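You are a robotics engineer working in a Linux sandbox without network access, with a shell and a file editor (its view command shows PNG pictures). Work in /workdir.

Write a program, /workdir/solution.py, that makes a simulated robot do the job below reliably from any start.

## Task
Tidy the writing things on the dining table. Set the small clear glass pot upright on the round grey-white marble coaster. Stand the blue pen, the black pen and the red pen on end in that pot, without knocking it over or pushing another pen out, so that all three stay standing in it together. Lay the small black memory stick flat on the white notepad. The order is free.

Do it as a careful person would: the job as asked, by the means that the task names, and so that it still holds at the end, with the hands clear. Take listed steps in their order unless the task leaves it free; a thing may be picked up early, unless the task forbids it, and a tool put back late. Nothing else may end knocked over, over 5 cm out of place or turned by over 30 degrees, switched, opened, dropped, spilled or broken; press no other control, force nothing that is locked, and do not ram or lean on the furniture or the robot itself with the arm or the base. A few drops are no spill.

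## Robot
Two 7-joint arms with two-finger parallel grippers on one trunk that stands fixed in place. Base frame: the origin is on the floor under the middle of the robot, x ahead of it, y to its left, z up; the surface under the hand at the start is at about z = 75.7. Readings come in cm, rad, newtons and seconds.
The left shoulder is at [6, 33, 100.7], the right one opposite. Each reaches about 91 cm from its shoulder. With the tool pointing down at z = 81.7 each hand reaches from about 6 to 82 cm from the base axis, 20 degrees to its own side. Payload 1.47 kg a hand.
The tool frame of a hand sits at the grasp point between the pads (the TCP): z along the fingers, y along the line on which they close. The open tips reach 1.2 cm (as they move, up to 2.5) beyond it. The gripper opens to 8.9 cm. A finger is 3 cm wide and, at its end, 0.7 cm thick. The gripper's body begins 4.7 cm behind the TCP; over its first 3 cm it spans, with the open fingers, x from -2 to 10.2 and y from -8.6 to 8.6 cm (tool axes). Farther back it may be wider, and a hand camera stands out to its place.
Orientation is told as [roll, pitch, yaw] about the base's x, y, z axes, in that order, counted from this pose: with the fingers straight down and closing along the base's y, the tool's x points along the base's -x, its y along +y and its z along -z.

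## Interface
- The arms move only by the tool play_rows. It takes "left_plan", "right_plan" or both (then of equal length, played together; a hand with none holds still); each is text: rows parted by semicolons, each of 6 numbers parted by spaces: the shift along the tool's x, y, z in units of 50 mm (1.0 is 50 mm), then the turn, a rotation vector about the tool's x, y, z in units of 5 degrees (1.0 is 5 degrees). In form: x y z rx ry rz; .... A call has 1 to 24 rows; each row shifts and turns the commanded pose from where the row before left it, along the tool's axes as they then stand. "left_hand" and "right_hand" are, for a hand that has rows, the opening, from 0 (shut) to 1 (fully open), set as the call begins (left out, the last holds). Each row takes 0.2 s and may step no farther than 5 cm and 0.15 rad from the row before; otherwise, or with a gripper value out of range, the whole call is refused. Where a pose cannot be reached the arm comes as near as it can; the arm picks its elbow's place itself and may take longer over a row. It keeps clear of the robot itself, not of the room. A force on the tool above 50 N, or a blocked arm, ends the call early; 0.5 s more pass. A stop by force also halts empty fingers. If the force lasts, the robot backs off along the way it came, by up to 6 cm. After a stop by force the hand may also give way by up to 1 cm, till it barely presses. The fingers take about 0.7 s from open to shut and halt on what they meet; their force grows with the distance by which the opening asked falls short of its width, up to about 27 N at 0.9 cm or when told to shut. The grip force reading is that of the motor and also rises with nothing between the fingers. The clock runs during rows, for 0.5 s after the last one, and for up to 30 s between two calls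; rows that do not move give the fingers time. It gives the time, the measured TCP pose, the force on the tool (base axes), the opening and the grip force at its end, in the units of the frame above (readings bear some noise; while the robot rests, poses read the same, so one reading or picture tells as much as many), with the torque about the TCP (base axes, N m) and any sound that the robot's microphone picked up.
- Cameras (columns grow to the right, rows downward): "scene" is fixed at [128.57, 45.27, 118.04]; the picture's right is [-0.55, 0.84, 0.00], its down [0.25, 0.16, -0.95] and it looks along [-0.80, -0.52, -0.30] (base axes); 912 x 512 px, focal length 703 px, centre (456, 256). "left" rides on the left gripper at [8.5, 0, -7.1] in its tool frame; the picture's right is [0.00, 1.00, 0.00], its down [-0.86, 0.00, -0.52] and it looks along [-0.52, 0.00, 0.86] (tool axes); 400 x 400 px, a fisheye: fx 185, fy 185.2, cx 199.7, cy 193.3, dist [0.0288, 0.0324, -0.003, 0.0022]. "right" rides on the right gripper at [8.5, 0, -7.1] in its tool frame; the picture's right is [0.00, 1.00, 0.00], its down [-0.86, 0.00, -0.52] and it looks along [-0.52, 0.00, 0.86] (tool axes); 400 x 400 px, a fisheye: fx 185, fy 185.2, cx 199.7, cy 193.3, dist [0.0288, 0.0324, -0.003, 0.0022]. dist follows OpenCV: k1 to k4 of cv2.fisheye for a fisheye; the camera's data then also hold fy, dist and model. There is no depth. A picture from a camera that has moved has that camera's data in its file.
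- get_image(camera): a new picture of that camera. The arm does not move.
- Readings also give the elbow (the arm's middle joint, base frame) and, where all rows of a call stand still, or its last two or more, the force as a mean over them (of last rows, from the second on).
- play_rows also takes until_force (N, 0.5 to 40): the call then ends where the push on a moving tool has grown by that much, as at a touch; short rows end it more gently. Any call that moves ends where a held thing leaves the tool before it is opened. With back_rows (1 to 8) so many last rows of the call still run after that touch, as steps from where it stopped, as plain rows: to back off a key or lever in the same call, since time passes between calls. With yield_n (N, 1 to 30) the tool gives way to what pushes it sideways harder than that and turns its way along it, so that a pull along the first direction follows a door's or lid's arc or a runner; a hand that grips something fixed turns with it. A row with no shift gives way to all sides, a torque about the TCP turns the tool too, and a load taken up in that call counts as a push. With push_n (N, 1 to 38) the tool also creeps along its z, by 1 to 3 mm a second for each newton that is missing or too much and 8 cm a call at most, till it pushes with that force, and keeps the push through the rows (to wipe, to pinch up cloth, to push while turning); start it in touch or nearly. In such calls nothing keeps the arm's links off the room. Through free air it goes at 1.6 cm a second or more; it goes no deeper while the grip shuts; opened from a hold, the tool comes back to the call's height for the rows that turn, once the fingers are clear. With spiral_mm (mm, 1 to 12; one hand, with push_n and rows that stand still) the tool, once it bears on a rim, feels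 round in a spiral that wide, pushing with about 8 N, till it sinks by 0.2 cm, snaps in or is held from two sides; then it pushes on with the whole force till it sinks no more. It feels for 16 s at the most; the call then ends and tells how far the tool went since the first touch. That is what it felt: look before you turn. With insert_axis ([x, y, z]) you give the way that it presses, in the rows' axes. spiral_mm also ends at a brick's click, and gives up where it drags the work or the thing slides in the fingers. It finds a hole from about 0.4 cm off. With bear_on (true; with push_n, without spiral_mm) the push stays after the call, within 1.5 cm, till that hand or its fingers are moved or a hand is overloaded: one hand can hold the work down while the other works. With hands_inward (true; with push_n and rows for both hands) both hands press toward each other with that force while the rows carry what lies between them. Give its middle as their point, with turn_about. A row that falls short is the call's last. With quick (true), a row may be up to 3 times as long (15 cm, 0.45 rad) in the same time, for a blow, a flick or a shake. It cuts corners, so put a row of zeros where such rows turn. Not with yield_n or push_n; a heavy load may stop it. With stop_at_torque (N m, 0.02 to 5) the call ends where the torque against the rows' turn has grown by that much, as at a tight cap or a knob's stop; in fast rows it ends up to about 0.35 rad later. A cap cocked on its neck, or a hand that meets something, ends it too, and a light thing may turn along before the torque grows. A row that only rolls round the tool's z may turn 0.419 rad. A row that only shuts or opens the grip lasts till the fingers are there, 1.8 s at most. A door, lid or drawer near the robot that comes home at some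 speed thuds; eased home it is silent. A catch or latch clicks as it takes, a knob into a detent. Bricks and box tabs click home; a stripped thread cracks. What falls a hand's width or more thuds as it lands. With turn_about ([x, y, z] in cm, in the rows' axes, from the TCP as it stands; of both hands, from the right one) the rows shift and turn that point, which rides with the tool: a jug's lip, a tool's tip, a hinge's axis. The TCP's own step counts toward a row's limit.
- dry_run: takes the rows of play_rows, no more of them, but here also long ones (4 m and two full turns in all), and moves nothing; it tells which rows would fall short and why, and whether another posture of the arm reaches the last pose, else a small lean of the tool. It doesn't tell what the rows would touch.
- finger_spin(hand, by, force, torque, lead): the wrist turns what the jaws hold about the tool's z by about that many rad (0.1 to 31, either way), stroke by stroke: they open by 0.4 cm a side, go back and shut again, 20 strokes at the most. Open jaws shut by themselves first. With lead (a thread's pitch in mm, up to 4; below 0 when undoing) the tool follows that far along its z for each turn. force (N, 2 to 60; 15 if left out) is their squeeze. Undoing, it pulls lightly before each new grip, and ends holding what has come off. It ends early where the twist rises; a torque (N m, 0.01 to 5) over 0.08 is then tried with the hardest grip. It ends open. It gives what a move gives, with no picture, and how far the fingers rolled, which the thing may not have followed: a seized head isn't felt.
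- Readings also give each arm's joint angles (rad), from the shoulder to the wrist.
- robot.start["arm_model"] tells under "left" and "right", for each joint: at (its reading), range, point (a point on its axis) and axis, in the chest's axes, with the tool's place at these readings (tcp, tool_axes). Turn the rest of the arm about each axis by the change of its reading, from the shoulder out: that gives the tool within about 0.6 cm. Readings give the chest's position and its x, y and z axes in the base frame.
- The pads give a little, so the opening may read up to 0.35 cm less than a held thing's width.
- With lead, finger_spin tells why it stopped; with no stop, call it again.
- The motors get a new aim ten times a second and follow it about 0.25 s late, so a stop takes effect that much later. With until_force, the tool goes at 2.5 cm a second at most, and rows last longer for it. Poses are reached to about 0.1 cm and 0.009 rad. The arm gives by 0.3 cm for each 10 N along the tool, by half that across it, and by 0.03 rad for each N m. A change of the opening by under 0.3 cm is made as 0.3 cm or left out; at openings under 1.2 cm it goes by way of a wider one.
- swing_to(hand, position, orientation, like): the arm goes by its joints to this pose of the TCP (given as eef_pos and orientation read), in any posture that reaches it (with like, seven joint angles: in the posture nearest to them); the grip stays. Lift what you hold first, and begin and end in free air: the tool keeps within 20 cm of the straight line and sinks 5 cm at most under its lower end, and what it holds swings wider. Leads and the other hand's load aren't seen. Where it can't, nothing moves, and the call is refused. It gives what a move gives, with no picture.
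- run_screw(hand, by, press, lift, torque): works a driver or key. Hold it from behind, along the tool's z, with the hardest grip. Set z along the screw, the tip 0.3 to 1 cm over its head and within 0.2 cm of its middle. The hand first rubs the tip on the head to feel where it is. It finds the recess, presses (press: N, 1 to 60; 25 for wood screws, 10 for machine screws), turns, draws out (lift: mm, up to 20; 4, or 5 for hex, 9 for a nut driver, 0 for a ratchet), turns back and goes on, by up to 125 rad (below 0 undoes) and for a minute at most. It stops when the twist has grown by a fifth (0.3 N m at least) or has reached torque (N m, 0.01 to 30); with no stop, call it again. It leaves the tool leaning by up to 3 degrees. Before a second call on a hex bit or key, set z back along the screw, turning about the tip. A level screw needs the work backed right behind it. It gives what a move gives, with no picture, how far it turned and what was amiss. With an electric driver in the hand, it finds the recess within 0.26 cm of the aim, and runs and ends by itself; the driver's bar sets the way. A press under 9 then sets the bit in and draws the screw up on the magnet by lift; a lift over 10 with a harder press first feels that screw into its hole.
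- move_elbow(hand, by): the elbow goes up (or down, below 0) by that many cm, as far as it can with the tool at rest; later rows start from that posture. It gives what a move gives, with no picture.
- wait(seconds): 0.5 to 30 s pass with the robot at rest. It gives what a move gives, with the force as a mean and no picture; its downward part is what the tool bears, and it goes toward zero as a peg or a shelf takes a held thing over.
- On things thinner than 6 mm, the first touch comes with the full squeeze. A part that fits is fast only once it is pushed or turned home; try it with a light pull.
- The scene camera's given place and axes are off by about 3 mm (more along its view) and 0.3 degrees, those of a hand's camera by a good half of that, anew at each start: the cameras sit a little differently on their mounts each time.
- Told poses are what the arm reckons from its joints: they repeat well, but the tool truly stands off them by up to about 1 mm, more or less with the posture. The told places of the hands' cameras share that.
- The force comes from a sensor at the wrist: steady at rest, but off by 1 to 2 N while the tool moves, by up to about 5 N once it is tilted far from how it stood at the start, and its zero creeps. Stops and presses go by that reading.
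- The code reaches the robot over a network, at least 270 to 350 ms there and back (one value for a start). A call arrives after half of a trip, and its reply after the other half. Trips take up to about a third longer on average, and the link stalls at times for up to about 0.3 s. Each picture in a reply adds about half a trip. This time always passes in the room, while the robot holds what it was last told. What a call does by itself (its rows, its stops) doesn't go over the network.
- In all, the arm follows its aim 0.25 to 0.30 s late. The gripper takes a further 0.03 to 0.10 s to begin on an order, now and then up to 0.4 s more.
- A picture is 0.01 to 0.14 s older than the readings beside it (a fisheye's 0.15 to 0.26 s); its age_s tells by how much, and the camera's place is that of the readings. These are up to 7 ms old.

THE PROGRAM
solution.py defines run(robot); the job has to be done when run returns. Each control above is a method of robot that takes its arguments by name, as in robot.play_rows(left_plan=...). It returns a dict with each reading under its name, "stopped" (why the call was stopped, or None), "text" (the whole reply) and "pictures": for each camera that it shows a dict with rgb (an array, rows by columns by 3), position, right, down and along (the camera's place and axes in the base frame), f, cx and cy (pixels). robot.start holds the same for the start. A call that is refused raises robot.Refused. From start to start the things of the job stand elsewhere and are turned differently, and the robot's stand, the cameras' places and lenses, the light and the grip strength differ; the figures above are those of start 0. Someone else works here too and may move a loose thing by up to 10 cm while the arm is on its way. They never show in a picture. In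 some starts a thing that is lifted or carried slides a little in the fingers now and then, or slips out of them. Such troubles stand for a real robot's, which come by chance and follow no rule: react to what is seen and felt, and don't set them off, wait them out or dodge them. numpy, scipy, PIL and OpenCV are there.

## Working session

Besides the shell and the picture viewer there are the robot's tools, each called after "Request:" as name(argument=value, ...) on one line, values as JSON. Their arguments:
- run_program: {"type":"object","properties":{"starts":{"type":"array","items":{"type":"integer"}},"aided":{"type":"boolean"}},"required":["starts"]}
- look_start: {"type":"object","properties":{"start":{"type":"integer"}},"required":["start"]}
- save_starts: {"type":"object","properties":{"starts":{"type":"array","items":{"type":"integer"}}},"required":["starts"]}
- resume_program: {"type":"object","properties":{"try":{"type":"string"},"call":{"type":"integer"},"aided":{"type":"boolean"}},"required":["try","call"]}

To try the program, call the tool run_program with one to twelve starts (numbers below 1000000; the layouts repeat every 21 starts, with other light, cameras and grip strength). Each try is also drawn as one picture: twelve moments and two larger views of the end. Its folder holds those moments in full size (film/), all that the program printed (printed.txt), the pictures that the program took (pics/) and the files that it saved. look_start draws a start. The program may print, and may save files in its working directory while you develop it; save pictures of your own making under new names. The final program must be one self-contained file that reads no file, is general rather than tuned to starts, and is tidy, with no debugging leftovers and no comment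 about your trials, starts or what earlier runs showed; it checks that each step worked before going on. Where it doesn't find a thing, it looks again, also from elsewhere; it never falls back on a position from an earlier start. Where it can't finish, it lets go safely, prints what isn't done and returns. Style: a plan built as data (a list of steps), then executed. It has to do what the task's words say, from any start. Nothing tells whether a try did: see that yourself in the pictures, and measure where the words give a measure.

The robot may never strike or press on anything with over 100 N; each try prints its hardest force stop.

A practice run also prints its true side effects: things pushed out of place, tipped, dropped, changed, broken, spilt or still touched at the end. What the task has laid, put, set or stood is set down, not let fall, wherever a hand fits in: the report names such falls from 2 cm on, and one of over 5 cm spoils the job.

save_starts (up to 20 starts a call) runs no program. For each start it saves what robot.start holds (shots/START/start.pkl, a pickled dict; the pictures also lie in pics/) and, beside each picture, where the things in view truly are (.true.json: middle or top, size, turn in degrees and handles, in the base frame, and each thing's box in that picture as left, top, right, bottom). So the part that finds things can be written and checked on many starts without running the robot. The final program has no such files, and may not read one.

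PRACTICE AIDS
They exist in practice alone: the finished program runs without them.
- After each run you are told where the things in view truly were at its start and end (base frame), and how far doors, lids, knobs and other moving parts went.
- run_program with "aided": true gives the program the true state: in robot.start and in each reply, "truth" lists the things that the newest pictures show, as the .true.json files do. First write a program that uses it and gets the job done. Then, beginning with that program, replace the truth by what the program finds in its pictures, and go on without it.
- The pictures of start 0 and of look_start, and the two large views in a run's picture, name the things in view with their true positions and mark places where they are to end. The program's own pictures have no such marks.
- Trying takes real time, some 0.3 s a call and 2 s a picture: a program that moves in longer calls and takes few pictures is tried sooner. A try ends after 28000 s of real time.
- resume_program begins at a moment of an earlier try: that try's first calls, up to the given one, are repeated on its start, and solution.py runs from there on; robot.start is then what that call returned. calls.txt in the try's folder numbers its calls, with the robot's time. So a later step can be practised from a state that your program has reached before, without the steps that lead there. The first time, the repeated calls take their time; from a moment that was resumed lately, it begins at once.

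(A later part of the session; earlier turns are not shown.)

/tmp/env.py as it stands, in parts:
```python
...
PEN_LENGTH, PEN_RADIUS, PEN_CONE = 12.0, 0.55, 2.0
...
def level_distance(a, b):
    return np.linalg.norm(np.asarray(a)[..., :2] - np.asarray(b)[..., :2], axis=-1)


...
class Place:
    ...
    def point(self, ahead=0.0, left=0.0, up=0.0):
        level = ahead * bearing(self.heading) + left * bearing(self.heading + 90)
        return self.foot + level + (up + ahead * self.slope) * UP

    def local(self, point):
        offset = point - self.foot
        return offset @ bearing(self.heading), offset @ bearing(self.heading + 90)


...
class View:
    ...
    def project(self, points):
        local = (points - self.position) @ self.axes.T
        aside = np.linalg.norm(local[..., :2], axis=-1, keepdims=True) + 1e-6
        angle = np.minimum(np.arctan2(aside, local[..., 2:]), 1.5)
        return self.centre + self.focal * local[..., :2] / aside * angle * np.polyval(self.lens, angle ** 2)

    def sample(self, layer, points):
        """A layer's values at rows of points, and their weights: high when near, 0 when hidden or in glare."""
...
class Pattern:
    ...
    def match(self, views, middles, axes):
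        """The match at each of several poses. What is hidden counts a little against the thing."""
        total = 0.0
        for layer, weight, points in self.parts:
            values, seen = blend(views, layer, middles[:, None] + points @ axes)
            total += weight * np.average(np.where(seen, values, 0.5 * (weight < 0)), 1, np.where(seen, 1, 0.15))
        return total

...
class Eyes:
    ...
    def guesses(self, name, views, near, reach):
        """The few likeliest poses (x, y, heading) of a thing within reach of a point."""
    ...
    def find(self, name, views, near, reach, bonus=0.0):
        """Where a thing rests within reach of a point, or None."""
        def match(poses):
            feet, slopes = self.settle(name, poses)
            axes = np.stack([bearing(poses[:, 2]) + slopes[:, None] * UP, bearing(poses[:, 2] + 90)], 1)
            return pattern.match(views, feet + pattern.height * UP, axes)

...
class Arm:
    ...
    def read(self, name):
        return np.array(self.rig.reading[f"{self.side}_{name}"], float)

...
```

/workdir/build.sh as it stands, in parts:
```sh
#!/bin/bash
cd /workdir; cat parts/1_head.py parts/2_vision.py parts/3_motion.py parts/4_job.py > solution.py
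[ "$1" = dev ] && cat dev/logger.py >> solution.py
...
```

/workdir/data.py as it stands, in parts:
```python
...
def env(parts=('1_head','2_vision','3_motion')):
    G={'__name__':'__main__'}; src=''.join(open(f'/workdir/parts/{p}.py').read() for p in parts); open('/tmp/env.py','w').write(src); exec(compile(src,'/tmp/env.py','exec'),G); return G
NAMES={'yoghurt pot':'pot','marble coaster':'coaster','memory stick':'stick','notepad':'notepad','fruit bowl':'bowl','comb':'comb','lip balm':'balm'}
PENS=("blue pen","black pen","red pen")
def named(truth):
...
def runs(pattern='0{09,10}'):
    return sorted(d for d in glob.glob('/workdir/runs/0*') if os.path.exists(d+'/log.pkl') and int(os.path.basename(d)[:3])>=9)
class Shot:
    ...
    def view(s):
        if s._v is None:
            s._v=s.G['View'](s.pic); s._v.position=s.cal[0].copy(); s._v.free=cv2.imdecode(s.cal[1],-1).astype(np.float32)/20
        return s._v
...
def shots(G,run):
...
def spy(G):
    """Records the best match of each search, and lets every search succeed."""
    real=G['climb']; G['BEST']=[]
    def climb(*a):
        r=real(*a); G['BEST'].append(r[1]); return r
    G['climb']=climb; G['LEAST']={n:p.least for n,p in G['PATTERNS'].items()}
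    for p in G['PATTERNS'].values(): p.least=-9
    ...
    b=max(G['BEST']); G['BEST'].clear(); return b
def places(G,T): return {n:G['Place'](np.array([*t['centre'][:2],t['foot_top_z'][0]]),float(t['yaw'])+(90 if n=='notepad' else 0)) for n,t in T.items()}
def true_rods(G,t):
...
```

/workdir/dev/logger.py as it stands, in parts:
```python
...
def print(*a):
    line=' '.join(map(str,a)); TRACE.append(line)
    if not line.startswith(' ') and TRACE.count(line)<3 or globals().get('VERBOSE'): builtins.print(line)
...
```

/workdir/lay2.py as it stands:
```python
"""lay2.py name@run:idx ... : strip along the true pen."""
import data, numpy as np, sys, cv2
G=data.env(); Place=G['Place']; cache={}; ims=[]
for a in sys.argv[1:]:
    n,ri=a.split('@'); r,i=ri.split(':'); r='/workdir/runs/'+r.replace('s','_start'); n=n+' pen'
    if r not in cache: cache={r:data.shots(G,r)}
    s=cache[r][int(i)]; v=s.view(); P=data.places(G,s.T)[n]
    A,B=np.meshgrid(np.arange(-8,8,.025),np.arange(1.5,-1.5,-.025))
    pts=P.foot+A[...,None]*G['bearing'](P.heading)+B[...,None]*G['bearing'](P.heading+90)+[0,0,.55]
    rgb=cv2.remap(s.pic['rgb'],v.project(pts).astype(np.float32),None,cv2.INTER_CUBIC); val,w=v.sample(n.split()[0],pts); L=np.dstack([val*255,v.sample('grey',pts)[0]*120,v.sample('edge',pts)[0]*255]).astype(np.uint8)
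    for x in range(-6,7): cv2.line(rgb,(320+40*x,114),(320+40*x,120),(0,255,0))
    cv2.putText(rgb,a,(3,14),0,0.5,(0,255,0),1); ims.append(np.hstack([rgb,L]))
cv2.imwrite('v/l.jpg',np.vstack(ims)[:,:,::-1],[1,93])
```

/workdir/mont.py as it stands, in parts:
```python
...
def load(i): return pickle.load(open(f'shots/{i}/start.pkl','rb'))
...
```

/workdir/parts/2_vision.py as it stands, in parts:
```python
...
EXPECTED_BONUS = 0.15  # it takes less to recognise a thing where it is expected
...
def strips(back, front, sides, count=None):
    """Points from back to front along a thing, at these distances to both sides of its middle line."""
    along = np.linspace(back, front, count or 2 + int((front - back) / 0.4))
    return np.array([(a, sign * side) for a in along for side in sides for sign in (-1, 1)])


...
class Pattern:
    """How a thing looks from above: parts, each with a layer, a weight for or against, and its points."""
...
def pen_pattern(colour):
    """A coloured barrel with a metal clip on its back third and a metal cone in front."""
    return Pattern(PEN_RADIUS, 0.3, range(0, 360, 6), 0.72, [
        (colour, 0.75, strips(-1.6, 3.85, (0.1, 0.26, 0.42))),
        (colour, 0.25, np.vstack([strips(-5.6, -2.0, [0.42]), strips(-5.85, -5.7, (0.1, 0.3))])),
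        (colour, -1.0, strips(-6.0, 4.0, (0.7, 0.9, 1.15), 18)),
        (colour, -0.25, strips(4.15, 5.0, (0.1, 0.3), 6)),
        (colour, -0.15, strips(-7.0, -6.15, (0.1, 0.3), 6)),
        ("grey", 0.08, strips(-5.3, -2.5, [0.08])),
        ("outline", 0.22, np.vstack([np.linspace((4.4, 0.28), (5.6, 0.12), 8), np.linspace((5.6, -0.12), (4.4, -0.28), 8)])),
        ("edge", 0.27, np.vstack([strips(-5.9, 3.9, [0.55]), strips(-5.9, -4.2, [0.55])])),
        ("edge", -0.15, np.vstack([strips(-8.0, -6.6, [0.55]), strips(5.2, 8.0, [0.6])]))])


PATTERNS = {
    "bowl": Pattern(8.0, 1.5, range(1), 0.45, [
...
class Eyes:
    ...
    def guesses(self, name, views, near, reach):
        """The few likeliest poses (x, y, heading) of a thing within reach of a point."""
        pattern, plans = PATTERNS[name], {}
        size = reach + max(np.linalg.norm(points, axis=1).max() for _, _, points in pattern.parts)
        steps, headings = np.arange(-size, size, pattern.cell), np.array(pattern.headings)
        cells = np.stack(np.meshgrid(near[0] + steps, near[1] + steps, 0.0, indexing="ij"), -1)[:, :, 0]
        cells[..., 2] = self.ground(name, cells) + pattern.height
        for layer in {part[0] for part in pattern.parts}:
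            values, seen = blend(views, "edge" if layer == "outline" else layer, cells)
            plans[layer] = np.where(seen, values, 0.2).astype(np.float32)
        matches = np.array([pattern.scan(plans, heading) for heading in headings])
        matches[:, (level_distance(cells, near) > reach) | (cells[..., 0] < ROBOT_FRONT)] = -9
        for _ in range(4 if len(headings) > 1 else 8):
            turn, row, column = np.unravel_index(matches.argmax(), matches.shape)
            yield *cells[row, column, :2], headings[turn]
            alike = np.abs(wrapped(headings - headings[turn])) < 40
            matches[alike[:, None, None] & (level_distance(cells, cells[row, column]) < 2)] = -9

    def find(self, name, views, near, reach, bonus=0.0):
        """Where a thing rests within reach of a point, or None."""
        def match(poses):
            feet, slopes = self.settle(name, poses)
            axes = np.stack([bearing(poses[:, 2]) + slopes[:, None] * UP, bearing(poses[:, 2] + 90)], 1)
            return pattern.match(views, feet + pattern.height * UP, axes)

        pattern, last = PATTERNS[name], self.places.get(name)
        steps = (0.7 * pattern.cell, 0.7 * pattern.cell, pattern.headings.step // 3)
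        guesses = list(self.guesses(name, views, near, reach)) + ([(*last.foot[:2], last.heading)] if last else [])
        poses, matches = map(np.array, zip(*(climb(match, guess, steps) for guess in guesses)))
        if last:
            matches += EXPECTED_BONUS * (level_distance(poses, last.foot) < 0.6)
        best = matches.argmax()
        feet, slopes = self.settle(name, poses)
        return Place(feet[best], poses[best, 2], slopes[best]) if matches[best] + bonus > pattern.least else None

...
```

View /workdir/v/m.jpg

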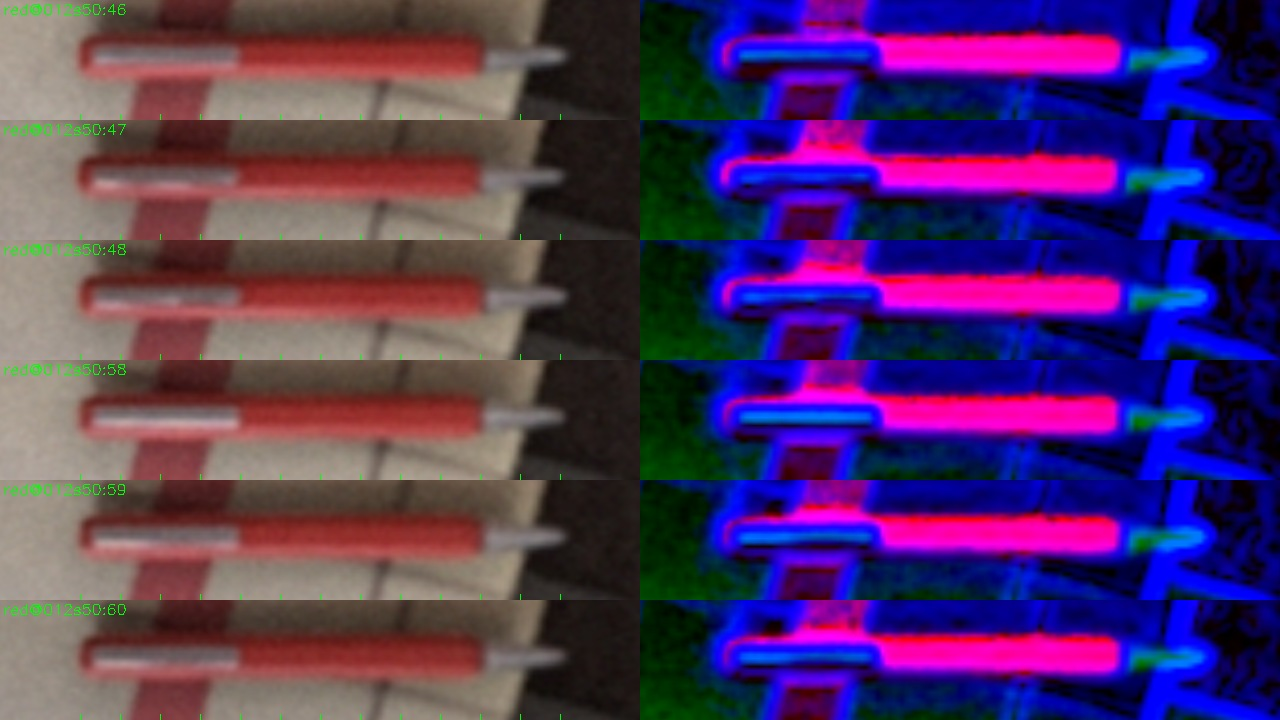

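```bash
cd /workdir && cat > ins.py <<'EOF'
"""True geometry of each insertion, from the traces."""
import re, glob, sys, numpy as np
def rod(c,yaw,tilt,zz):
    h=zz[1]-zz[0]; e=np.radians(np.arange(0,85,0.25)); e=e[np.argmin(np.abs(12*np.sin(e)+1.3*np.cos(e)-h))]
    if abs(np.degrees(e)-tilt)<3 or h>11.85 and 85>tilt>70: e=np.radians(tilt)
    a=np.array([-np.cos(np.radians(yaw))*np.cos(e),-np.sin(np.radians(yaw))*np.cos(e),np.sin(e)]); up=a[0]<0
    return np.array(c),a*[-1,-1,1] if up else a,up
for f in sorted(sum((glob.glob(f'runs/{g}*/trace.txt') for g in sys.argv[1:]),[])):
    T={}; L=open(f).read().split('\n'); arm=False
    for i,l in enumerate(L):
        m=re.match(r"\s+\* \('(.*)', (\d)\) (\[.*?\]) (\S+) (\S+) (\[.*?\])",l)
        if m: T[m[1]+m[2]]=(eval(m[3]),float(m[4]),float(m[5]),eval(m[6]))
        m=re.match(r'   (\w+) pen (left|right) \[(.*)\]',l)
        if m and 'find pot' in L[i-1] or m and f<'runs/011' and T['pen'+str(('blue','black','red').index(m[1]))][3][0]<87:
            k='pen'+str(('blue','black','red').index(m[1])); pot=np.array(T['yoghurt pot0'][0])-[0,0,2.9]; U=dict(T); j=i+2
            while re.match(r"\s+\*",L[j]):
                q=re.match(r"\s+\* \('(.*)', (\d)\) (\[.*?\]) (\S+) (\S+) (\[.*?\])",L[j]); U[q[1]+q[2]]=(eval(q[3]),float(q[4]),float(q[5]),eval(q[6])); j+=1
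            c,a,up=rod(*U[k]); c=c-pot; O=[rod(*T[p]) for p in T if p.startswith('pen') and p!=k and T[p][3][1]>85]
            if not O: continue
            s=np.linspace(0,6.3,40)[:,None]; P=c+a*(s-c[2])/a[2]; o=[]
            for oc,oa,ou in O:
                d=np.linalg.norm(np.cross(P-(oc-pot),oa),axis=1); o.append(f'd{d.min():.2f}@z{s[d.argmin(),0]:.1f} y{oc[1]-pot[1]:+.1f}{"U" if ou else " "}')
            print(f[5:-10].replace('_start','s'),len(O),m[1][:3],'U' if up else ' ','plan',*[round(float(x),2) for x in m[3].split()],'| rim r%.2f'%np.hypot(*P[-1,:2]),'z3 r%.2f'%np.hypot(*P[19,:2]),'y%+.1f'%P[19,1],*o,'STOP tip %.1f'%(c[2]-6*a[2]) if 'STOP' in L[i+1] else '','shove %s'%(np.array(U['yoghurt pot0'][0])-T['yoghurt pot0'][0])[:2].round(1) if U['yoghurt pot0']!=T['yoghurt pot0'] else '')
EOF
python ins.py 010 011 012 | sort -k2,2 -s
```

```text
010s15 1 red   plan 0.0 10.0 0.36 0.0 | rim r1.49 z3 r1.40 y+1.4 d1.52@z3.6 y-0.1   
010s16 1 red   plan -15.0 10.0 0.34 0.0 | rim r1.26 z3 r1.30 y+1.3 d1.45@z3.9 y-0.2   
010s17 1 red   plan 0.0 10.0 0.32 0.0 | rim r1.36 z3 r1.30 y+1.3 d1.41@z3.2 y-0.1   
010s19 1 blu   plan 0.0 10.0 0.33 0.0 | rim r1.59 z3 r1.53 y-1.5 d1.55@z4.0 y+0.0   
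010s20 1 red   plan 0.0 10.0 0.36 0.0 | rim r1.40 z3 r1.31 y-1.3 d1.49@z3.6 y+0.2   
010s21 1 red   plan 0.0 10.0 0.36 0.0 | rim r1.40 z3 r1.30 y-1.3 d1.48@z3.6 y+0.2   
010s22 1 red   plan 15.0 10.0 0.28 0.0 | rim r1.53 z3 r1.53 y-1.5 d1.47@z4.7 y+0.0   
010s23 1 bla   plan 0.0 10.0 0.36 0.0 | rim r1.43 z3 r1.30 y-1.3 d1.53@z3.9 y+0.2   
010s25 1 bla   plan 0.0 10.0 0.36 0.0 | rim r1.48 z3 r1.37 y+1.4 d1.43@z3.6 y+0.0   
010s29 1 blu U plan 0.0 10.0 0.3 0.0 | rim r1.59 z3 r1.49 y+1.5 d1.39@z3.9 y+0.1   
010s30 1 bla   plan 0.0 10.0 0.3 0.0 | rim r1.40 z3 r1.30 y-1.3 d1.30@z3.7 y+0.0   
010s32 1 red   plan 0.0 10.0 0.34 0.0 | rim r1.37 z3 r1.31 y-1.3 d1.34@z3.6 y+0.0   
011s40 1 blu   plan 0.0 10.0 0.35 0.0 | rim r1.66 z3 r1.49 y+1.5 d1.53@z3.6 y-0.1   
011s41 1 red   plan 0.0 10.0 0.48 0.0 | rim r1.56 z3 r1.41 y-1.4 d1.66@z3.9 y+0.3  STOP tip 3.3 
011s41 1 red   plan 0.0 10.0 0.48 0.0 | rim r1.56 z3 r1.42 y-1.4 d1.68@z3.9 y+0.3   
011s42 1 red   plan 0.0 10.0 0.43 0.0 | rim r1.41 z3 r1.62 y-1.4 d1.60@z1.6 y+0.2   
011s43 1 red U plan 15.0 10.0 0.27 0.0 | rim r1.53 z3 r1.58 y-1.6 d1.42@z4.4 y-0.1   
012s44 1 bla   plan 0.0 10.0 0.36 0.0 | rim r1.52 z3 r1.40 y+1.4 d1.50@z3.7 y-0.1   
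012s45 1 bla   plan -15.0 10.0 0.22 0.0 | rim r1.07 z3 r1.23 y+1.2 d1.33@z3.4 y-0.2   
012s46 1 bla   plan 0.0 10.0 0.32 0.0 | rim r1.37 z3 r1.31 y+1.3 d1.46@z0.2 y-0.2U  
012s47 1 bla   plan 0.0 10.0 0.39 0.0 | rim r1.47 z3 r1.30 y-1.3 d1.55@z3.6 y+0.3   
012s48 1 blu   plan 0.0 10.0 0.34 0.0 | rim r1.42 z3 r1.30 y+1.3 d1.29@z3.7 y+0.0   
012s49 1 blu   plan 0.0 10.0 0.36 0.0 | rim r1.48 z3 r1.37 y+1.4 d1.59@z3.6 y-0.2   
012s50 1 blu U plan 0.0 10.0 0.36 0.0 | rim r1.39 z3 r1.32 y+1.3 d1.51@z3.6 y-0.2   
012s51 1 bla   plan -15.0 10.0 0.35 0.0 | rim r1.26 z3 r1.35 y+1.3 d1.53@z4.0 y-0.2   
012s52 1 blu   plan 0.0 10.0 0.36 0.0 | rim r1.45 z3 r1.41 y-1.4 d1.46@z3.2 y+0.1   
012s53 1 red   plan 0.0 10.0 0.36 0.0 | rim r1.48 z3 r1.38 y-1.4 d1.49@z3.6 y+0.1   
012s54 1 blu   plan 15.0 10.0 0.36 0.0 | rim r1.56 z3 r1.60 y+1.4 d1.50@z1.1 y-0.2   
012s55 1 bla   plan 0.0 10.0 0.36 0.0 | rim r1.38 z3 r1.28 y-1.3 d1.40@z3.2 y+0.2   
010s15 2 blu   plan 0.0 10.0 0.17 0.0 | rim r1.66 z3 r1.61 y-1.6 d1.48@z3.2 y-0.1  d2.76@z4.0 y+1.1   
010s16 2 bla   plan 0.0 10.0 0.17 0.0 | rim r1.73 z3 r1.63 y-1.6 d1.43@z4.0 y-0.2  d2.55@z5.0 y+0.9   
010s17 2 bla U plan 0.0 10.0 0.17 0.0 | rim r1.75 z3 r1.68 y-1.7 d1.55@z3.1 y-0.1  d2.53@z3.6 y+0.8   
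010s20 2 bla   plan 0.0 10.0 0.15 0.0 | rim r1.64 z3 r1.60 y+1.6 d1.41@z3.4 y+0.2  d2.53@z3.9 y-0.9   
010s21 2 blu   plan 0.0 10.0 0.17 0.0 | rim r1.65 z3 r1.59 y+1.6 d1.41@z3.4 y+0.2  d2.66@z3.6 y-1.0   
010s22 2 blu   plan 0.0 10.0 0.27 0.0 | rim r1.45 z3 r1.29 y+1.3 d1.26@z3.7 y+0.0  d2.61@z6.3 y-1.3  STOP tip 2.4 
010s23 2 red   plan 0.0 10.0 0.17 0.0 | rim r1.78 z3 r1.69 y+1.7 d1.27@z4.4 y+0.5  d2.58@z4.2 y-0.8   
010s25 2 blu U plan 0.0 10.0 0.17 0.0 | rim r1.75 z3 r1.73 y-1.7 d1.66@z2.9 y+0.0  d2.61@z3.4 y+0.9   
010s29 2 red   plan 0.0 10.0 0.3 0.0 | rim r1.62 z3 r2.36 y-1.3 d1.49@z0.0 y+0.1  d3.35@z6.3 y+1.3U  
010s30 2 blu   plan 0.0 10.0 0.17 0.0 | rim r1.75 z3 r1.72 y+1.7 d1.49@z3.9 y+0.3  d2.66@z4.4 y-0.9   
010s32 2 blu U plan 0.0 10.0 0.2 0.0 | rim r1.41 z3 r1.45 y+1.4 d1.35@z2.7 y+0.0  d2.54@z2.9 y-1.1   
011s40 2 red   plan 0.0 10.0 0.17 0.0 | rim r1.39 z3 r1.42 y-1.4 d1.36@z3.1 y-0.1  d2.38@z3.6 y+0.9  STOP tip 7.3 
011s40 2 red   plan 0.0 10.0 0.17 0.0 | rim r1.50 z3 r1.60 y-1.5 d1.51@z2.6 y-0.1  d2.53@z3.1 y+0.9  STOP tip 6.6 
011s40 2 red   plan 0.0 10.0 0.17 0.0 | rim r1.52 z3 r1.56 y-1.5 d1.51@z3.1 y-0.1  d2.51@z3.7 y+0.9   
011s41 2 bla   plan 15.0 10.0 0.03 0.0 | rim r1.67 z3 r1.54 y+1.5 d1.27@z2.9 y+0.3  d2.61@z1.6 y-1.0   
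011s42 2 blu   plan 0.0 10.0 0.14 0.0 | rim r1.44 z3 r1.41 y+1.4 d1.13@z3.1 y+0.3  d2.46@z3.6 y-1.0   
011s43 2 blu   plan 15.0 10.0 0.25 0.0 | rim r1.37 z3 r1.24 y+1.2 d1.29@z2.7 y-0.1  d2.68@z0.0 y-1.3U  
012s44 2 red   plan 0.0 10.0 0.16 0.0 | rim r1.32 z3 r1.33 y-1.3 d1.01@z3.6 y-0.4  d2.20@z3.7 y+0.8   shove [ 0.9 -0.1]
012s45 2 blu   plan 0.0 10.0 0.17 0.0 | rim r2.00 z3 r1.78 y-1.6 d1.39@z5.0 y-0.2  d2.66@z6.3 y+1.1  STOP tip 4.3 
012s45 2 blu   plan 0.0 10.0 0.17 0.0 | rim r1.89 z3 r1.74 y-1.7 d1.49@z4.0 y-0.2  d2.81@z5.8 y+1.1   
012s46 2 blu U plan 15.0 10.0 0.09 0.0 | rim r1.75 z3 r1.72 y-1.7 d1.14@z3.9 y-0.4U d2.37@z4.0 y+0.8   
012s47 2 blu   plan 0.0 10.0 0.09 0.0 | rim r1.28 z3 r1.18 y+1.2 d0.93@z3.7 y+0.3  d2.07@z4.4 y-0.8  STOP tip 3.4 shove [0.5 0.2]
012s47 2 blu   plan 0.0 10.0 0.09 0.0 | rim r1.10 z3 r1.23 y+1.1 d0.91@z2.3 y+0.1  d2.11@z2.1 y-1.1   shove [0.6 0. ]
012s50 2 red   plan 15.0 10.0 0.18 0.0 | rim r1.58 z3 r1.74 y-1.7 d1.50@z3.6 y-0.2  d2.90@z6.3 y+1.2U  
012s51 2 blu   plan 0.0 10.0 0.17 0.0 | rim r1.63 z3 r1.65 y-1.6 d1.39@z2.9 y-0.2  d2.42@z2.9 y+0.8   
012s52 2 red   plan 0.0 10.0 0.17 0.0 | rim r1.66 z3 r1.50 y+1.5 d1.41@z4.2 y+0.1  d2.41@z4.8 y-0.9   
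012s53 2 blu U plan 0.0 10.0 0.16 0.0 | rim r1.58 z3 r1.53 y+1.5 d1.39@z3.2 y+0.1  d2.48@z2.9 y-1.0   
012s55 2 red   plan 0.0 10.0 0.01 0.0 | rim r1.72 z3 r1.86 y+1.7 d1.33@z3.4 y+0.6  d2.64@z3.7 y-0.7  STOP tip 3.6 
012s55 2 red   plan 0.0 10.0 0.01 0.0 | rim r1.60 z3 r1.71 y+1.6 d1.18@z3.4 y+0.6  d2.49@z3.6 y-0.7   shove [0.7 0.2]
```

```bash
cd /workdir && grep "insert<stand:red" runs/011_start40/trace.txt | grep -v pic | cut -c1-230; grep "insert<stand:red" runs/011_start41/trace.txt | grep -v pic | cut -c1-230; grep "insert<stand:blue" runs/010_start22/trace.txt | grep -v pic | cut -c1-230; echo; grep -h "STOP" runs/01[012]*/trace.txt | awk '{print $4}' | sed 's/:[a-z]*//g' | sort | uniq -c; grep -c . runs/011_start40/calls.txt; sed -n '112,116p' runs/011_start40/calls.txt | cut -c1-300
```

```text
  #117 t236.6 r slide<feel<insert<stand:red [56.91, 5.69, 95.72] w1.08 F[-0.1, -0.2, -0.8]
  #120 t239.4 r slide<feel<insert<stand:red [56.96, 5.69, 95.48] w1.08 F[0.1, 0.0, -0.8] STOP stopped in row 3 (right hand): the force on the tool changed by as much as was asked; the commanded pose now l
  #121 t241.4 r slide<insert<stand:red [57.78, 5.66, 100.96] w1.08 F[0.2, -0.1, -0.7]
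  #125 t247.6 r slide<feel<insert<stand:red [56.94, 5.66, 95.85] w1.08 F[0.0, -0.3, -0.6]
  #128 t250.7 r slide<feel<insert<stand:red [56.71, 5.64, 94.77] w1.08 F[-0.1, 0.2, -0.5] STOP stopped in row 5 (right hand): the force on the tool changed by as much as was asked; the commanded pose now l
  #129 t252.9 r slide<insert<stand:red [57.97, 5.63, 101.04] w1.08 F[0.0, -0.5, -0.8]
  #133 t259.0 r slide<feel<insert<stand:red [56.93, 5.66, 95.75] w1.08 F[0.0, -0.2, -0.6]
  #136 t264.4 r slide<feel<insert<stand:red [55.94, 5.65, 89.63] w1.08 F[0.0, 0.0, -1.3]
  #137 t267.4 r slide<feel<insert<stand:red [55.64, 5.64, 88.15] w1.08 F[0.3, -0.3, 0.1] STOP stopped in row 11 (right hand): the force on the tool changed by as much as was asked; the commanded pose now 
  #93 t190.1 r slide<feel<insert<stand:red [50.48, 1.78, 95.8] w1.08 F[-0.2, -0.2, 0.0]
  #96 t194.9 r slide<feel<insert<stand:red [49.81, 1.74, 91.49] w1.08 F[0.0, -0.2, 0.1] STOP stopped in row 13 (right hand): the force on the tool changed by as much as was asked; the commanded pose now 
  #97 t197.8 r slide<insert<stand:red [51.43, 1.63, 100.74] w1.08 F[-0.4, 0.0, -0.2]
  #101 t204.0 r slide<feel<insert<stand:red [50.51, 1.71, 95.79] w1.08 F[-0.3, -0.1, 0.2]
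  #104 t209.4 r slide<feel<insert<stand:red [49.44, 1.7, 89.75] w1.08 F[0.0, -0.1, 0.3]
  #105 t212.4 r slide<feel<insert<stand:red [49.06, 1.72, 88.14] w1.08 F[0.1, 0.0, 0.7] STOP stopped in row 11 (right hand): the force on the tool changed by as much as was asked; the commanded pose now 
  #128 t223.3 r slide<feel<insert<stand:blue [46.95, 16.92, 95.86] w1.08 F[0.1, 0.1, 0.0]
  #131 t228.3 r slide<feel<insert<stand:blue [46.04, 16.86, 90.56] w1.08 F[0.1, -0.3, 0.2] STOP stopped in row 16 (right hand): the force on the tool changed by as much as was asked; the commanded pose now 

     56 slide<feel<carry<put
     28 slide<feel<close_on<take<put
     90 slide<feel<close_on<take<stand
     85 slide<feel<insert<stand
      1 slide<rise<recover
      2 slide<rise<stand
      5 swing<travel<begin<stand
145
112 224.8 s play_rows
113 226.4 s play_rows
114 232.3 s swing_to
115 232.7 s get_image
116 233.2 s get_image
```

```bash
cd /workdir && cat > prt.py <<'EOF'
import data, numpy as np, sys
G=data.env(); data.spy(G); b=G['bearing']; cache={}
for a in sys.argv[1:]:
    n,ri=a.split('@'); r,i=ri.split(':'); r='/workdir/runs/'+r.replace('s','_start'); n+=' pen'
    if r not in cache: cache={r:data.shots(G,r)}
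    s=cache[r][int(i)]; P=data.places(G,s.T)[n]; E=G['Eyes']({}); v=s.view(); print(a,P,[np.round(g,1).tolist() for g in E.guesses(n,[v],P.foot,14)],E.find(n,[v],P.foot,14),np.round(G['BEST'],2)); G['BEST'].clear()
    m=np.array([P.point(0,0,.55),P.point(-2,0,.55)]); h=np.array([P.heading,P.heading+180]); ax=np.stack([b(h),b(h+90)],1)
    M=np.array([G['Pattern'](0,0,0,0,[p]).match([v],m,ax) for p in G['PATTERNS'][n].parts]); print(M.T.round(2),M.sum(0).round(2))
    pts=np.array([[P.point(x,y,.55) for y in np.arange(-.8,.9,.2)] for x in (1,-3)]); import cv2
    L=np.log(cv2.remap(cv2.GaussianBlur(s.pic['rgb'],(0,0),.6),v.project(pts).astype(np.float32),None,cv2.INTER_LINEAR)+12.); print('red',(L[...,0]-L[...,1]).round(2),'\nblue',(L[...,2]-L[...,1]).round(2),'\nlayer',v.sample('red',pts)[0].round(2))
EOF
OMP_NUM_THREADS=1 python prt.py red@012s50:46 red@012s50:60
```

```text
red@012s50:46 Place(foot=array([ 29.3, -22.1,  75.7]), heading=-171.0, slope=0.0) [[29.5, -22.2, 192.0], [27.4, -22.5, 6.0], [29.5, -22.2, 6.0], [27.4, -22.5, 180.0]] Place(foot=array([ 29.26753155, -22.25396845,  75.7       ]), heading=np.float64(189.2), slope=np.float64(0.0)) [0.88 0.85 0.8  0.58]
[[ 0.6   0.08 -0.11 -0.   -0.    0.02  0.06  0.15 -0.04]
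 [ 0.27  0.17 -0.11 -0.   -0.    0.    0.    0.13 -0.05]] [0.76 0.41]
red [[0.08 0.21 0.54 0.81 1.   1.02 1.02 0.76 0.32]
 [0.55 0.66 0.69 0.51 0.28 0.2  0.5  0.7  0.71]] 
blue [[-0.1  -0.09 -0.05 -0.01 -0.03 -0.05 -0.06 -0.12 -0.19]
 [-0.01  0.01  0.04  0.04  0.03  0.03  0.   -0.07  0.  ]] 
layer [[0.   0.04 0.3  0.91 1.   1.   1.   0.81 0.06]
 [0.25 0.39 0.4  0.19 0.06 0.04 0.23 0.75 0.55]]
red@012s50:60 Place(foot=array([ 29.3, -22.1,  75.7]), heading=-171.0, slope=0.0) [[28.6, -22.5, 186.0], [27.4, -22.5, 6.0], [29.5, -22.2, 12.0], [31.3, -31.5, 276.0]] Place(foot=array([ 29.24953155, -22.18646845,  75.7       ]), heading=np.float64(188.29999999999998), slope=np.float64(0.0)) [0.85 0.79 0.77 0.51]
[[ 0.6   0.09 -0.13 -0.   -0.    0.03  0.06  0.13 -0.04]
 [ 0.28  0.17 -0.13 -0.   -0.    0.    0.01  0.12 -0.05]] [0.74 0.39]
red [[0.09 0.23 0.56 0.79 0.98 0.97 0.97 0.72 0.34]
 [0.6  0.7  0.63 0.42 0.2  0.19 0.55 0.85 0.81]] 
blue [[-0.1  -0.08 -0.03  0.   -0.02 -0.04 -0.09 -0.15 -0.16]
 [ 0.03  0.03  0.04  0.03  0.03  0.01 -0.02 -0.05 -0.03]] 
layer [[0.   0.05 0.3  0.92 1.   1.   1.   0.73 0.08]
 [0.26 0.45 0.31 0.15 0.03 0.03 0.42 1.   0.98]]
```

```bash
cd /workdir && python - <<'EOF'
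def sub(s,a,b):
    assert s.count(a)==1,(s.count(a),a); return s.replace(a,b)
p='parts/2_vision.py'; s=open(p).read()
s=sub(s,'for a in along for side in sides for sign in (-1, 1)])','for side in sides for sign in (-1, 1) for a in along])')
a=s.index('    return Pattern(PEN_RADIUS'); b=s.index('PATTERNS = {')
s=s[:a]+'''    cone = np.vstack([np.linspace((4.4, 0.28 * sign), (5.6, 0.12 * sign), 8) for sign in (-1, 1)])
    return Pattern(PEN_RADIUS, 0.3, range(0, 360, 6), 0.7, [
        (colour, 0.75, strips(-1.6, 3.85, (0.1, 0.26, 0.42))),
        (colour, 0.3, np.vstack([strips(-5.6, -2.0, [0.42]), strips(-5.85, -5.7, (0.1, 0.3))])),
        (colour, -1.0, strips(-6.0, 4.0, (0.7, 0.9, 1.15), 18)),
        (colour, -0.1, strips(-5.3, -2.5, [0.08])),
        (colour, -0.25, strips(4.15, 5.0, (0.1, 0.3), 6)),
        (colour, -0.2, strips(4.3, 7.8, [0.42])),
        (colour, -0.15, strips(-7.0, -6.15, (0.1, 0.3), 6)),
        ("outline", 0.22, cone),
        ("outline", 0.15, strips(-5.7, -2.2, [0.58])),
        ("outline", -0.15, strips(5.0, 7.8, [0.6])),
        ("edge", 0.2, strips(-5.9, 3.9, [0.55])),
        ("edge", -0.06, strips(-8.0, -6.6, [0.55]))])


'''+s[b:]
s=sub(s,'''        if last:
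            matches += EXPECTED_BONUS * (level_distance(poses, last.foot) < 0.6)
''','''        if last and name in ("coaster", "pot"):
            matches += EXPECTED_BONUS * (level_distance(poses, last.foot) < 1.0)
''')
open(p,'w').write(s)
EOF
cat > ev6.py <<'EOF'
"""Pens: true, flipped and false scores, in close, search and survey views."""
import data, numpy as np, sys, cv2, pickle
from multiprocessing import Pool
cv2.setNumThreads(1); G=data.env(); data.spy(G); b=G['bearing']; ld=G['level_distance']; Place=G['Place']
def cands(n,V,P,E,near,reach):
    pat=G['PATTERNS'][n]
    def axes(p): return np.stack([b(p[:,2]),b(p[:,2]+90)],1)
    def match(p): return pat.match(V,p*[1,1,0]+[0,0,76.25],axes(p))
    gs=[(*P.foot[:2],P.heading),(*P.point(-2)[:2],P.heading+180),(*P.point(2)[:2],P.heading+180)]
    keep=[v.free.copy() for v in V]; pts=np.array([P.point(x*6.6,y*1.6,.55) for x in np.linspace(-1,1,7) for y in np.linspace(-1,1,7)])
    R=[G['climb'](match,g,(.21,.21,2)) for g in gs]; F=[[G['Pattern'](0,0,0,0,[p]).match(V,r[0][None]*[1,1,0]+[0,0,76.25],axes(r[0][None]))[0]/p[1] for p in pat.parts] for r in R]
    for v in V: cv2.fillConvexPoly(v.free,cv2.convexHull(np.clip(v.project(pts),-50,450).astype(np.int32)),0)
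    r=max((G['climb'](match,g,(.21,.21,2)) for g in E.guesses(n,V,near,reach)),key=lambda r:r[1]); R.append(r); F.append([G['Pattern'](0,0,0,0,[p]).match(V,r[0][None]*[1,1,0]+[0,0,76.25],axes(r[0][None]))[0]/p[1] for p in pat.parts])
    for v,k in zip(V,keep): v.free=k
    return [r[1] for r in R],F,P.local(np.array([*R[0][0][:2],0])),r[0].round()
def job(run):
    S=data.shots(G,run); out=[]; E=G['Eyes']({}); W=[s for s in S if s.tag in('start','survey')]; T={}
    for s in W[::-1]: T.update(s.T)
    P=data.places(G,T)
    for n in G['PENS'][1:]:
        if n in P: out.append((n+' survey',repr(W[0]),*cands(n,[s.view() for s in W],P[n],E,np.array([45,0,0.]),48.)))
    last=None
    for s in S:
        k='known' if 'known:' in s.tag else 'take' if s.tag.startswith('take:') else None
        if not k or 'stand' not in s.tag: continue
        n=s.tag.split(k+':')[1].split('<')[0]+' pen'; P=data.places(G,s.T)
        if n not in P or P[n].foot[2]>75.9 or s.T[n]['foot_top_z'][1]>77.2: continue
        rolled=s.T[n]['tilt']>20 or ld(P[n].foot,T[n]['centre'])>1
        if k=='take' and not rolled and (s.i%2 or n=='blue pen' and s.i%4): continue
        out.append((n+' '+k+' moved'*bool(rolled and k=='take'),repr(s),*cands(n,[s.view()],P[n],E,P[n].foot,14. if k=='take' else 28.))); s._v=None
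    return out
R=sum(Pool(2).map(job,data.runs()),[]); pickle.dump(R,open('/tmp/ev6.pkl','wb'))
for k in sorted({r[0] for r in R}):
    X=[r for r in R if r[0]==k]; A=np.array([r[2] for r in X]); e=np.abs([r[4] for r in X]); p=lambda x,q:np.percentile(x,q).round(2)
    print(k,len(X),'true',p(A[:,0],[0,10,50]),'overA',p(A[:,0]-A[:,1],[0,10,50]),'overB',p(A[:,0]-A[:,2],[0,10,50]),'false',p(A[:,3],[50,90,100]),'overF',p(A[:,0]-A[:,3],[0,10]),'err',e.max(0).round(2))
    print('      ',X[A[:,0].argmin()][1],X[(A[:,0]-A[:,1]).argmin()][1],X[(A[:,0]-A[:,2]).argmin()][1],X[A[:,3].argmax()][1],X[A[:,3].argmax()][5])
EOF
time OMP_NUM_THREADS=1 python ev6.py
```

```text
black pen known 5 true [0.86 0.89 0.99] overA [-0.01  0.09  0.26] overB [0.2  0.2  0.33] false [0.43 0.47 0.48] overF [0.38 0.45] err [0.2  0.25]
       009_start7:26 009_start7:26 009_start7:26 009_start7:26 [ 52.   8. 108.]
black pen survey 36 true [0.68 0.74 0.8 ] overA [0.07 0.11 0.17] overB [0.07 0.15 0.2 ] false [0.48 0.53 0.55] overF [0.15 0.23] err [0.25 0.3 ]
       010_start21:0 011_start41:0 012_start46:0 009_start14:0 [ 68. -21. 178.]
black pen take 60 true [0.74 0.82 1.06] overA [0.03 0.14 0.26] overB [0.19 0.22 0.37] false [0.31 0.46 0.52] overF [0.29 0.55] err [0.29 0.42]
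       010_start17:44 009_start7:22 012_start51:30 012_start53:24 [32. 20. 61.]
black pen take moved 10 true [0.84 0.85 1.  ] overA [0.28 0.3  0.42] overB [0.14 0.18 0.36] false [0.33 0.35 0.46] overF [0.38 0.53] err [0.5  0.12]
       009_start14:34 012_start46:47 012_start46:46 009_start14:34 [27. 44. 83.]
blue pen known 3 true [1.21 1.22 1.25] overA [0.31 0.34 0.46] overB [0.3  0.31 0.36] false [0.39 0.4  0.4 ] overF [0.84 0.84] err [0.21 0.09]
       012_start50:34 009_start10:36 012_start50:34 009_start10:36 [ 23.   5. 266.]
blue pen take 29 true [1.04 1.25 1.35] overA [0.32 0.34 0.46] overB [0.2  0.41 0.52] false [0.31 0.36 0.4 ] overF [0.67 0.93] err [0.24 0.18]
       009_start5:44 009_start7:48 009_start5:44 010_start22:44 [ 54. -32.  12.]
blue pen take moved 4 true [0.94 1.   1.18] overA [0.2  0.26 0.4 ] overB [0.31 0.32 0.38] false [0.31 0.32 0.32] overF [0.62 0.68] err [0.16 0.25]
       012_start50:37 012_start50:37 012_start50:38 012_start50:37 [ 44. -18.   0.]
red pen known 4 true [0.75 0.77 0.87] overA [0.03 0.03 0.09] overB [0.18 0.22 0.32] false [0.51 0.56 0.58] overF [0.17 0.24] err [0.3  0.18]
       012_start46:31 012_start46:31 009_start18:33 012_start46:31 [ 51. -16. 178.]
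red pen survey 36 true [0.59 0.64 0.74] overA [0.17 0.2  0.3 ] overB [0.04 0.1  0.16] false [0.57 0.6  0.66] overF [0.03 0.08] err [0.35 0.45]
       012_start49:0 012_start48:0 012_start50:0 010_start16:0 [ 62. -41.  88.]
red pen take 64 true [0.86 0.89 1.04] overA [0.28 0.35 0.42] overB [0.09 0.15 0.32] false [0.51 0.58 0.64] overF [0.3  0.33] err [0.23 0.2 ]
       012_start50:74 010_start15:34 012_start50:74 012_start46:26 [ 51. -16. 180.]
red pen take moved 12 true [0.82 0.83 0.91] overA [-0.05 -0.03  0.12] overB [0.11 0.16 0.36] false [0.51 0.6  0.69] overF [0.25 0.26] err [0.27 0.23]
       012_start46:32 012_start46:34 009_start18:34 010_start29:58 [ 48. -18.  -1.]
real	6m21.281s
user	11m27.963s
sys	0m2.429s
```

```bash
cd /workdir && cat > opt.py <<'EOF'
import pickle, numpy as np, data
from scipy.optimize import minimize
G=data.env(); w0=np.array([p[1] for p in G['PATTERNS']['red pen'].parts]); R=pickle.load(open('/tmp/ev6.pkl','rb')); F=np.array([r[3] for r in R]); K=np.array([r[0] for r in R]); sv=np.char.find(K,'survey')>=0; mv=(np.char.find(K,'moved')>=0)|(np.char.find(K,'known')>=0)
sp=lambda x:np.logaddexp(0,x/0.05)
def loss(w):
    S=F@w; return ((1+3*mv)*(sp(S[:,1]-S[:,0]+.1)+sp(S[:,2]-S[:,0]+.1))).sum()+sp(S[sv,3]-S[sv,0]+.15).sum()+(sp(.8-S[~sv,0])+sp(S[~sv,3]-.6)).sum()+300*((w-w0)**2).sum()
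w=minimize(loss,w0).x; print(w0,'\n',w.round(2))
for W in (w0,w):
    S=F@W
    print('true',S[~sv,0].min().round(2),'false',S[~sv,3].max().round(2),'A',np.sort(S[:,0]-S[:,1])[:6].round(2),'B',np.sort(S[:,0]-S[:,2])[:4].round(2),'survey',S[sv,0].min().round(2),S[sv,3].max().round(2),(S[sv,0]-S[sv,3]).min().round(2))
print(F.mean(0).round(2)); print(F[mv].mean(0).round(2))
EOF
python opt.py; OMP_NUM_THREADS=1 python lay2.py red@012s46:31 red@012s46:32 red@012s46:34 black@009s7:26 black@009s7:22 red@009s18:34 black@012s46:47 blue@012s50:37
```

```text
[ 0.75  0.3  -1.   -0.1  -0.25 -0.2  -0.15  0.22  0.15 -0.15  0.2  -0.06] 
 [ 0.76  0.36 -1.08 -0.17 -0.38 -0.3  -0.19  0.26  0.21 -0.23  0.24 -0.17]
true 0.74 false 0.69 A [-0.05 -0.04 -0.01  0.01  0.03  0.03] B [0.04 0.06 0.07 0.08] survey 0.59 0.66 0.03
true 0.76 false 0.65 A [-0.03 -0.02 -0.02  0.01  0.03  0.04] B [0.08 0.09 0.09 0.1 ] survey 0.53 0.64 0.06
[[0.85 0.56 0.09 0.21 0.06 0.03 0.05 0.53 0.6  0.06 0.77 0.29]
 [0.57 0.76 0.09 0.95 0.05 0.04 0.06 0.11 0.66 0.05 0.78 0.47]
 [0.82 0.09 0.08 0.07 0.34 0.22 0.03 0.66 0.2  0.27 0.63 0.16]
 [0.43 0.18 0.15 0.19 0.09 0.06 0.11 0.54 0.45 0.08 0.61 0.33]]
[[0.87 0.62 0.08 0.41 0.09 0.05 0.06 0.58 0.56 0.07 0.69 0.3 ]
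 [0.66 0.78 0.08 0.96 0.06 0.09 0.09 0.08 0.62 0.05 0.69 0.44]
 [0.84 0.12 0.08 0.1  0.44 0.31 0.05 0.68 0.22 0.21 0.58 0.13]
 [0.27 0.13 0.1  0.13 0.06 0.04 0.08 0.71 0.48 0.11 0.63 0.27]]
```

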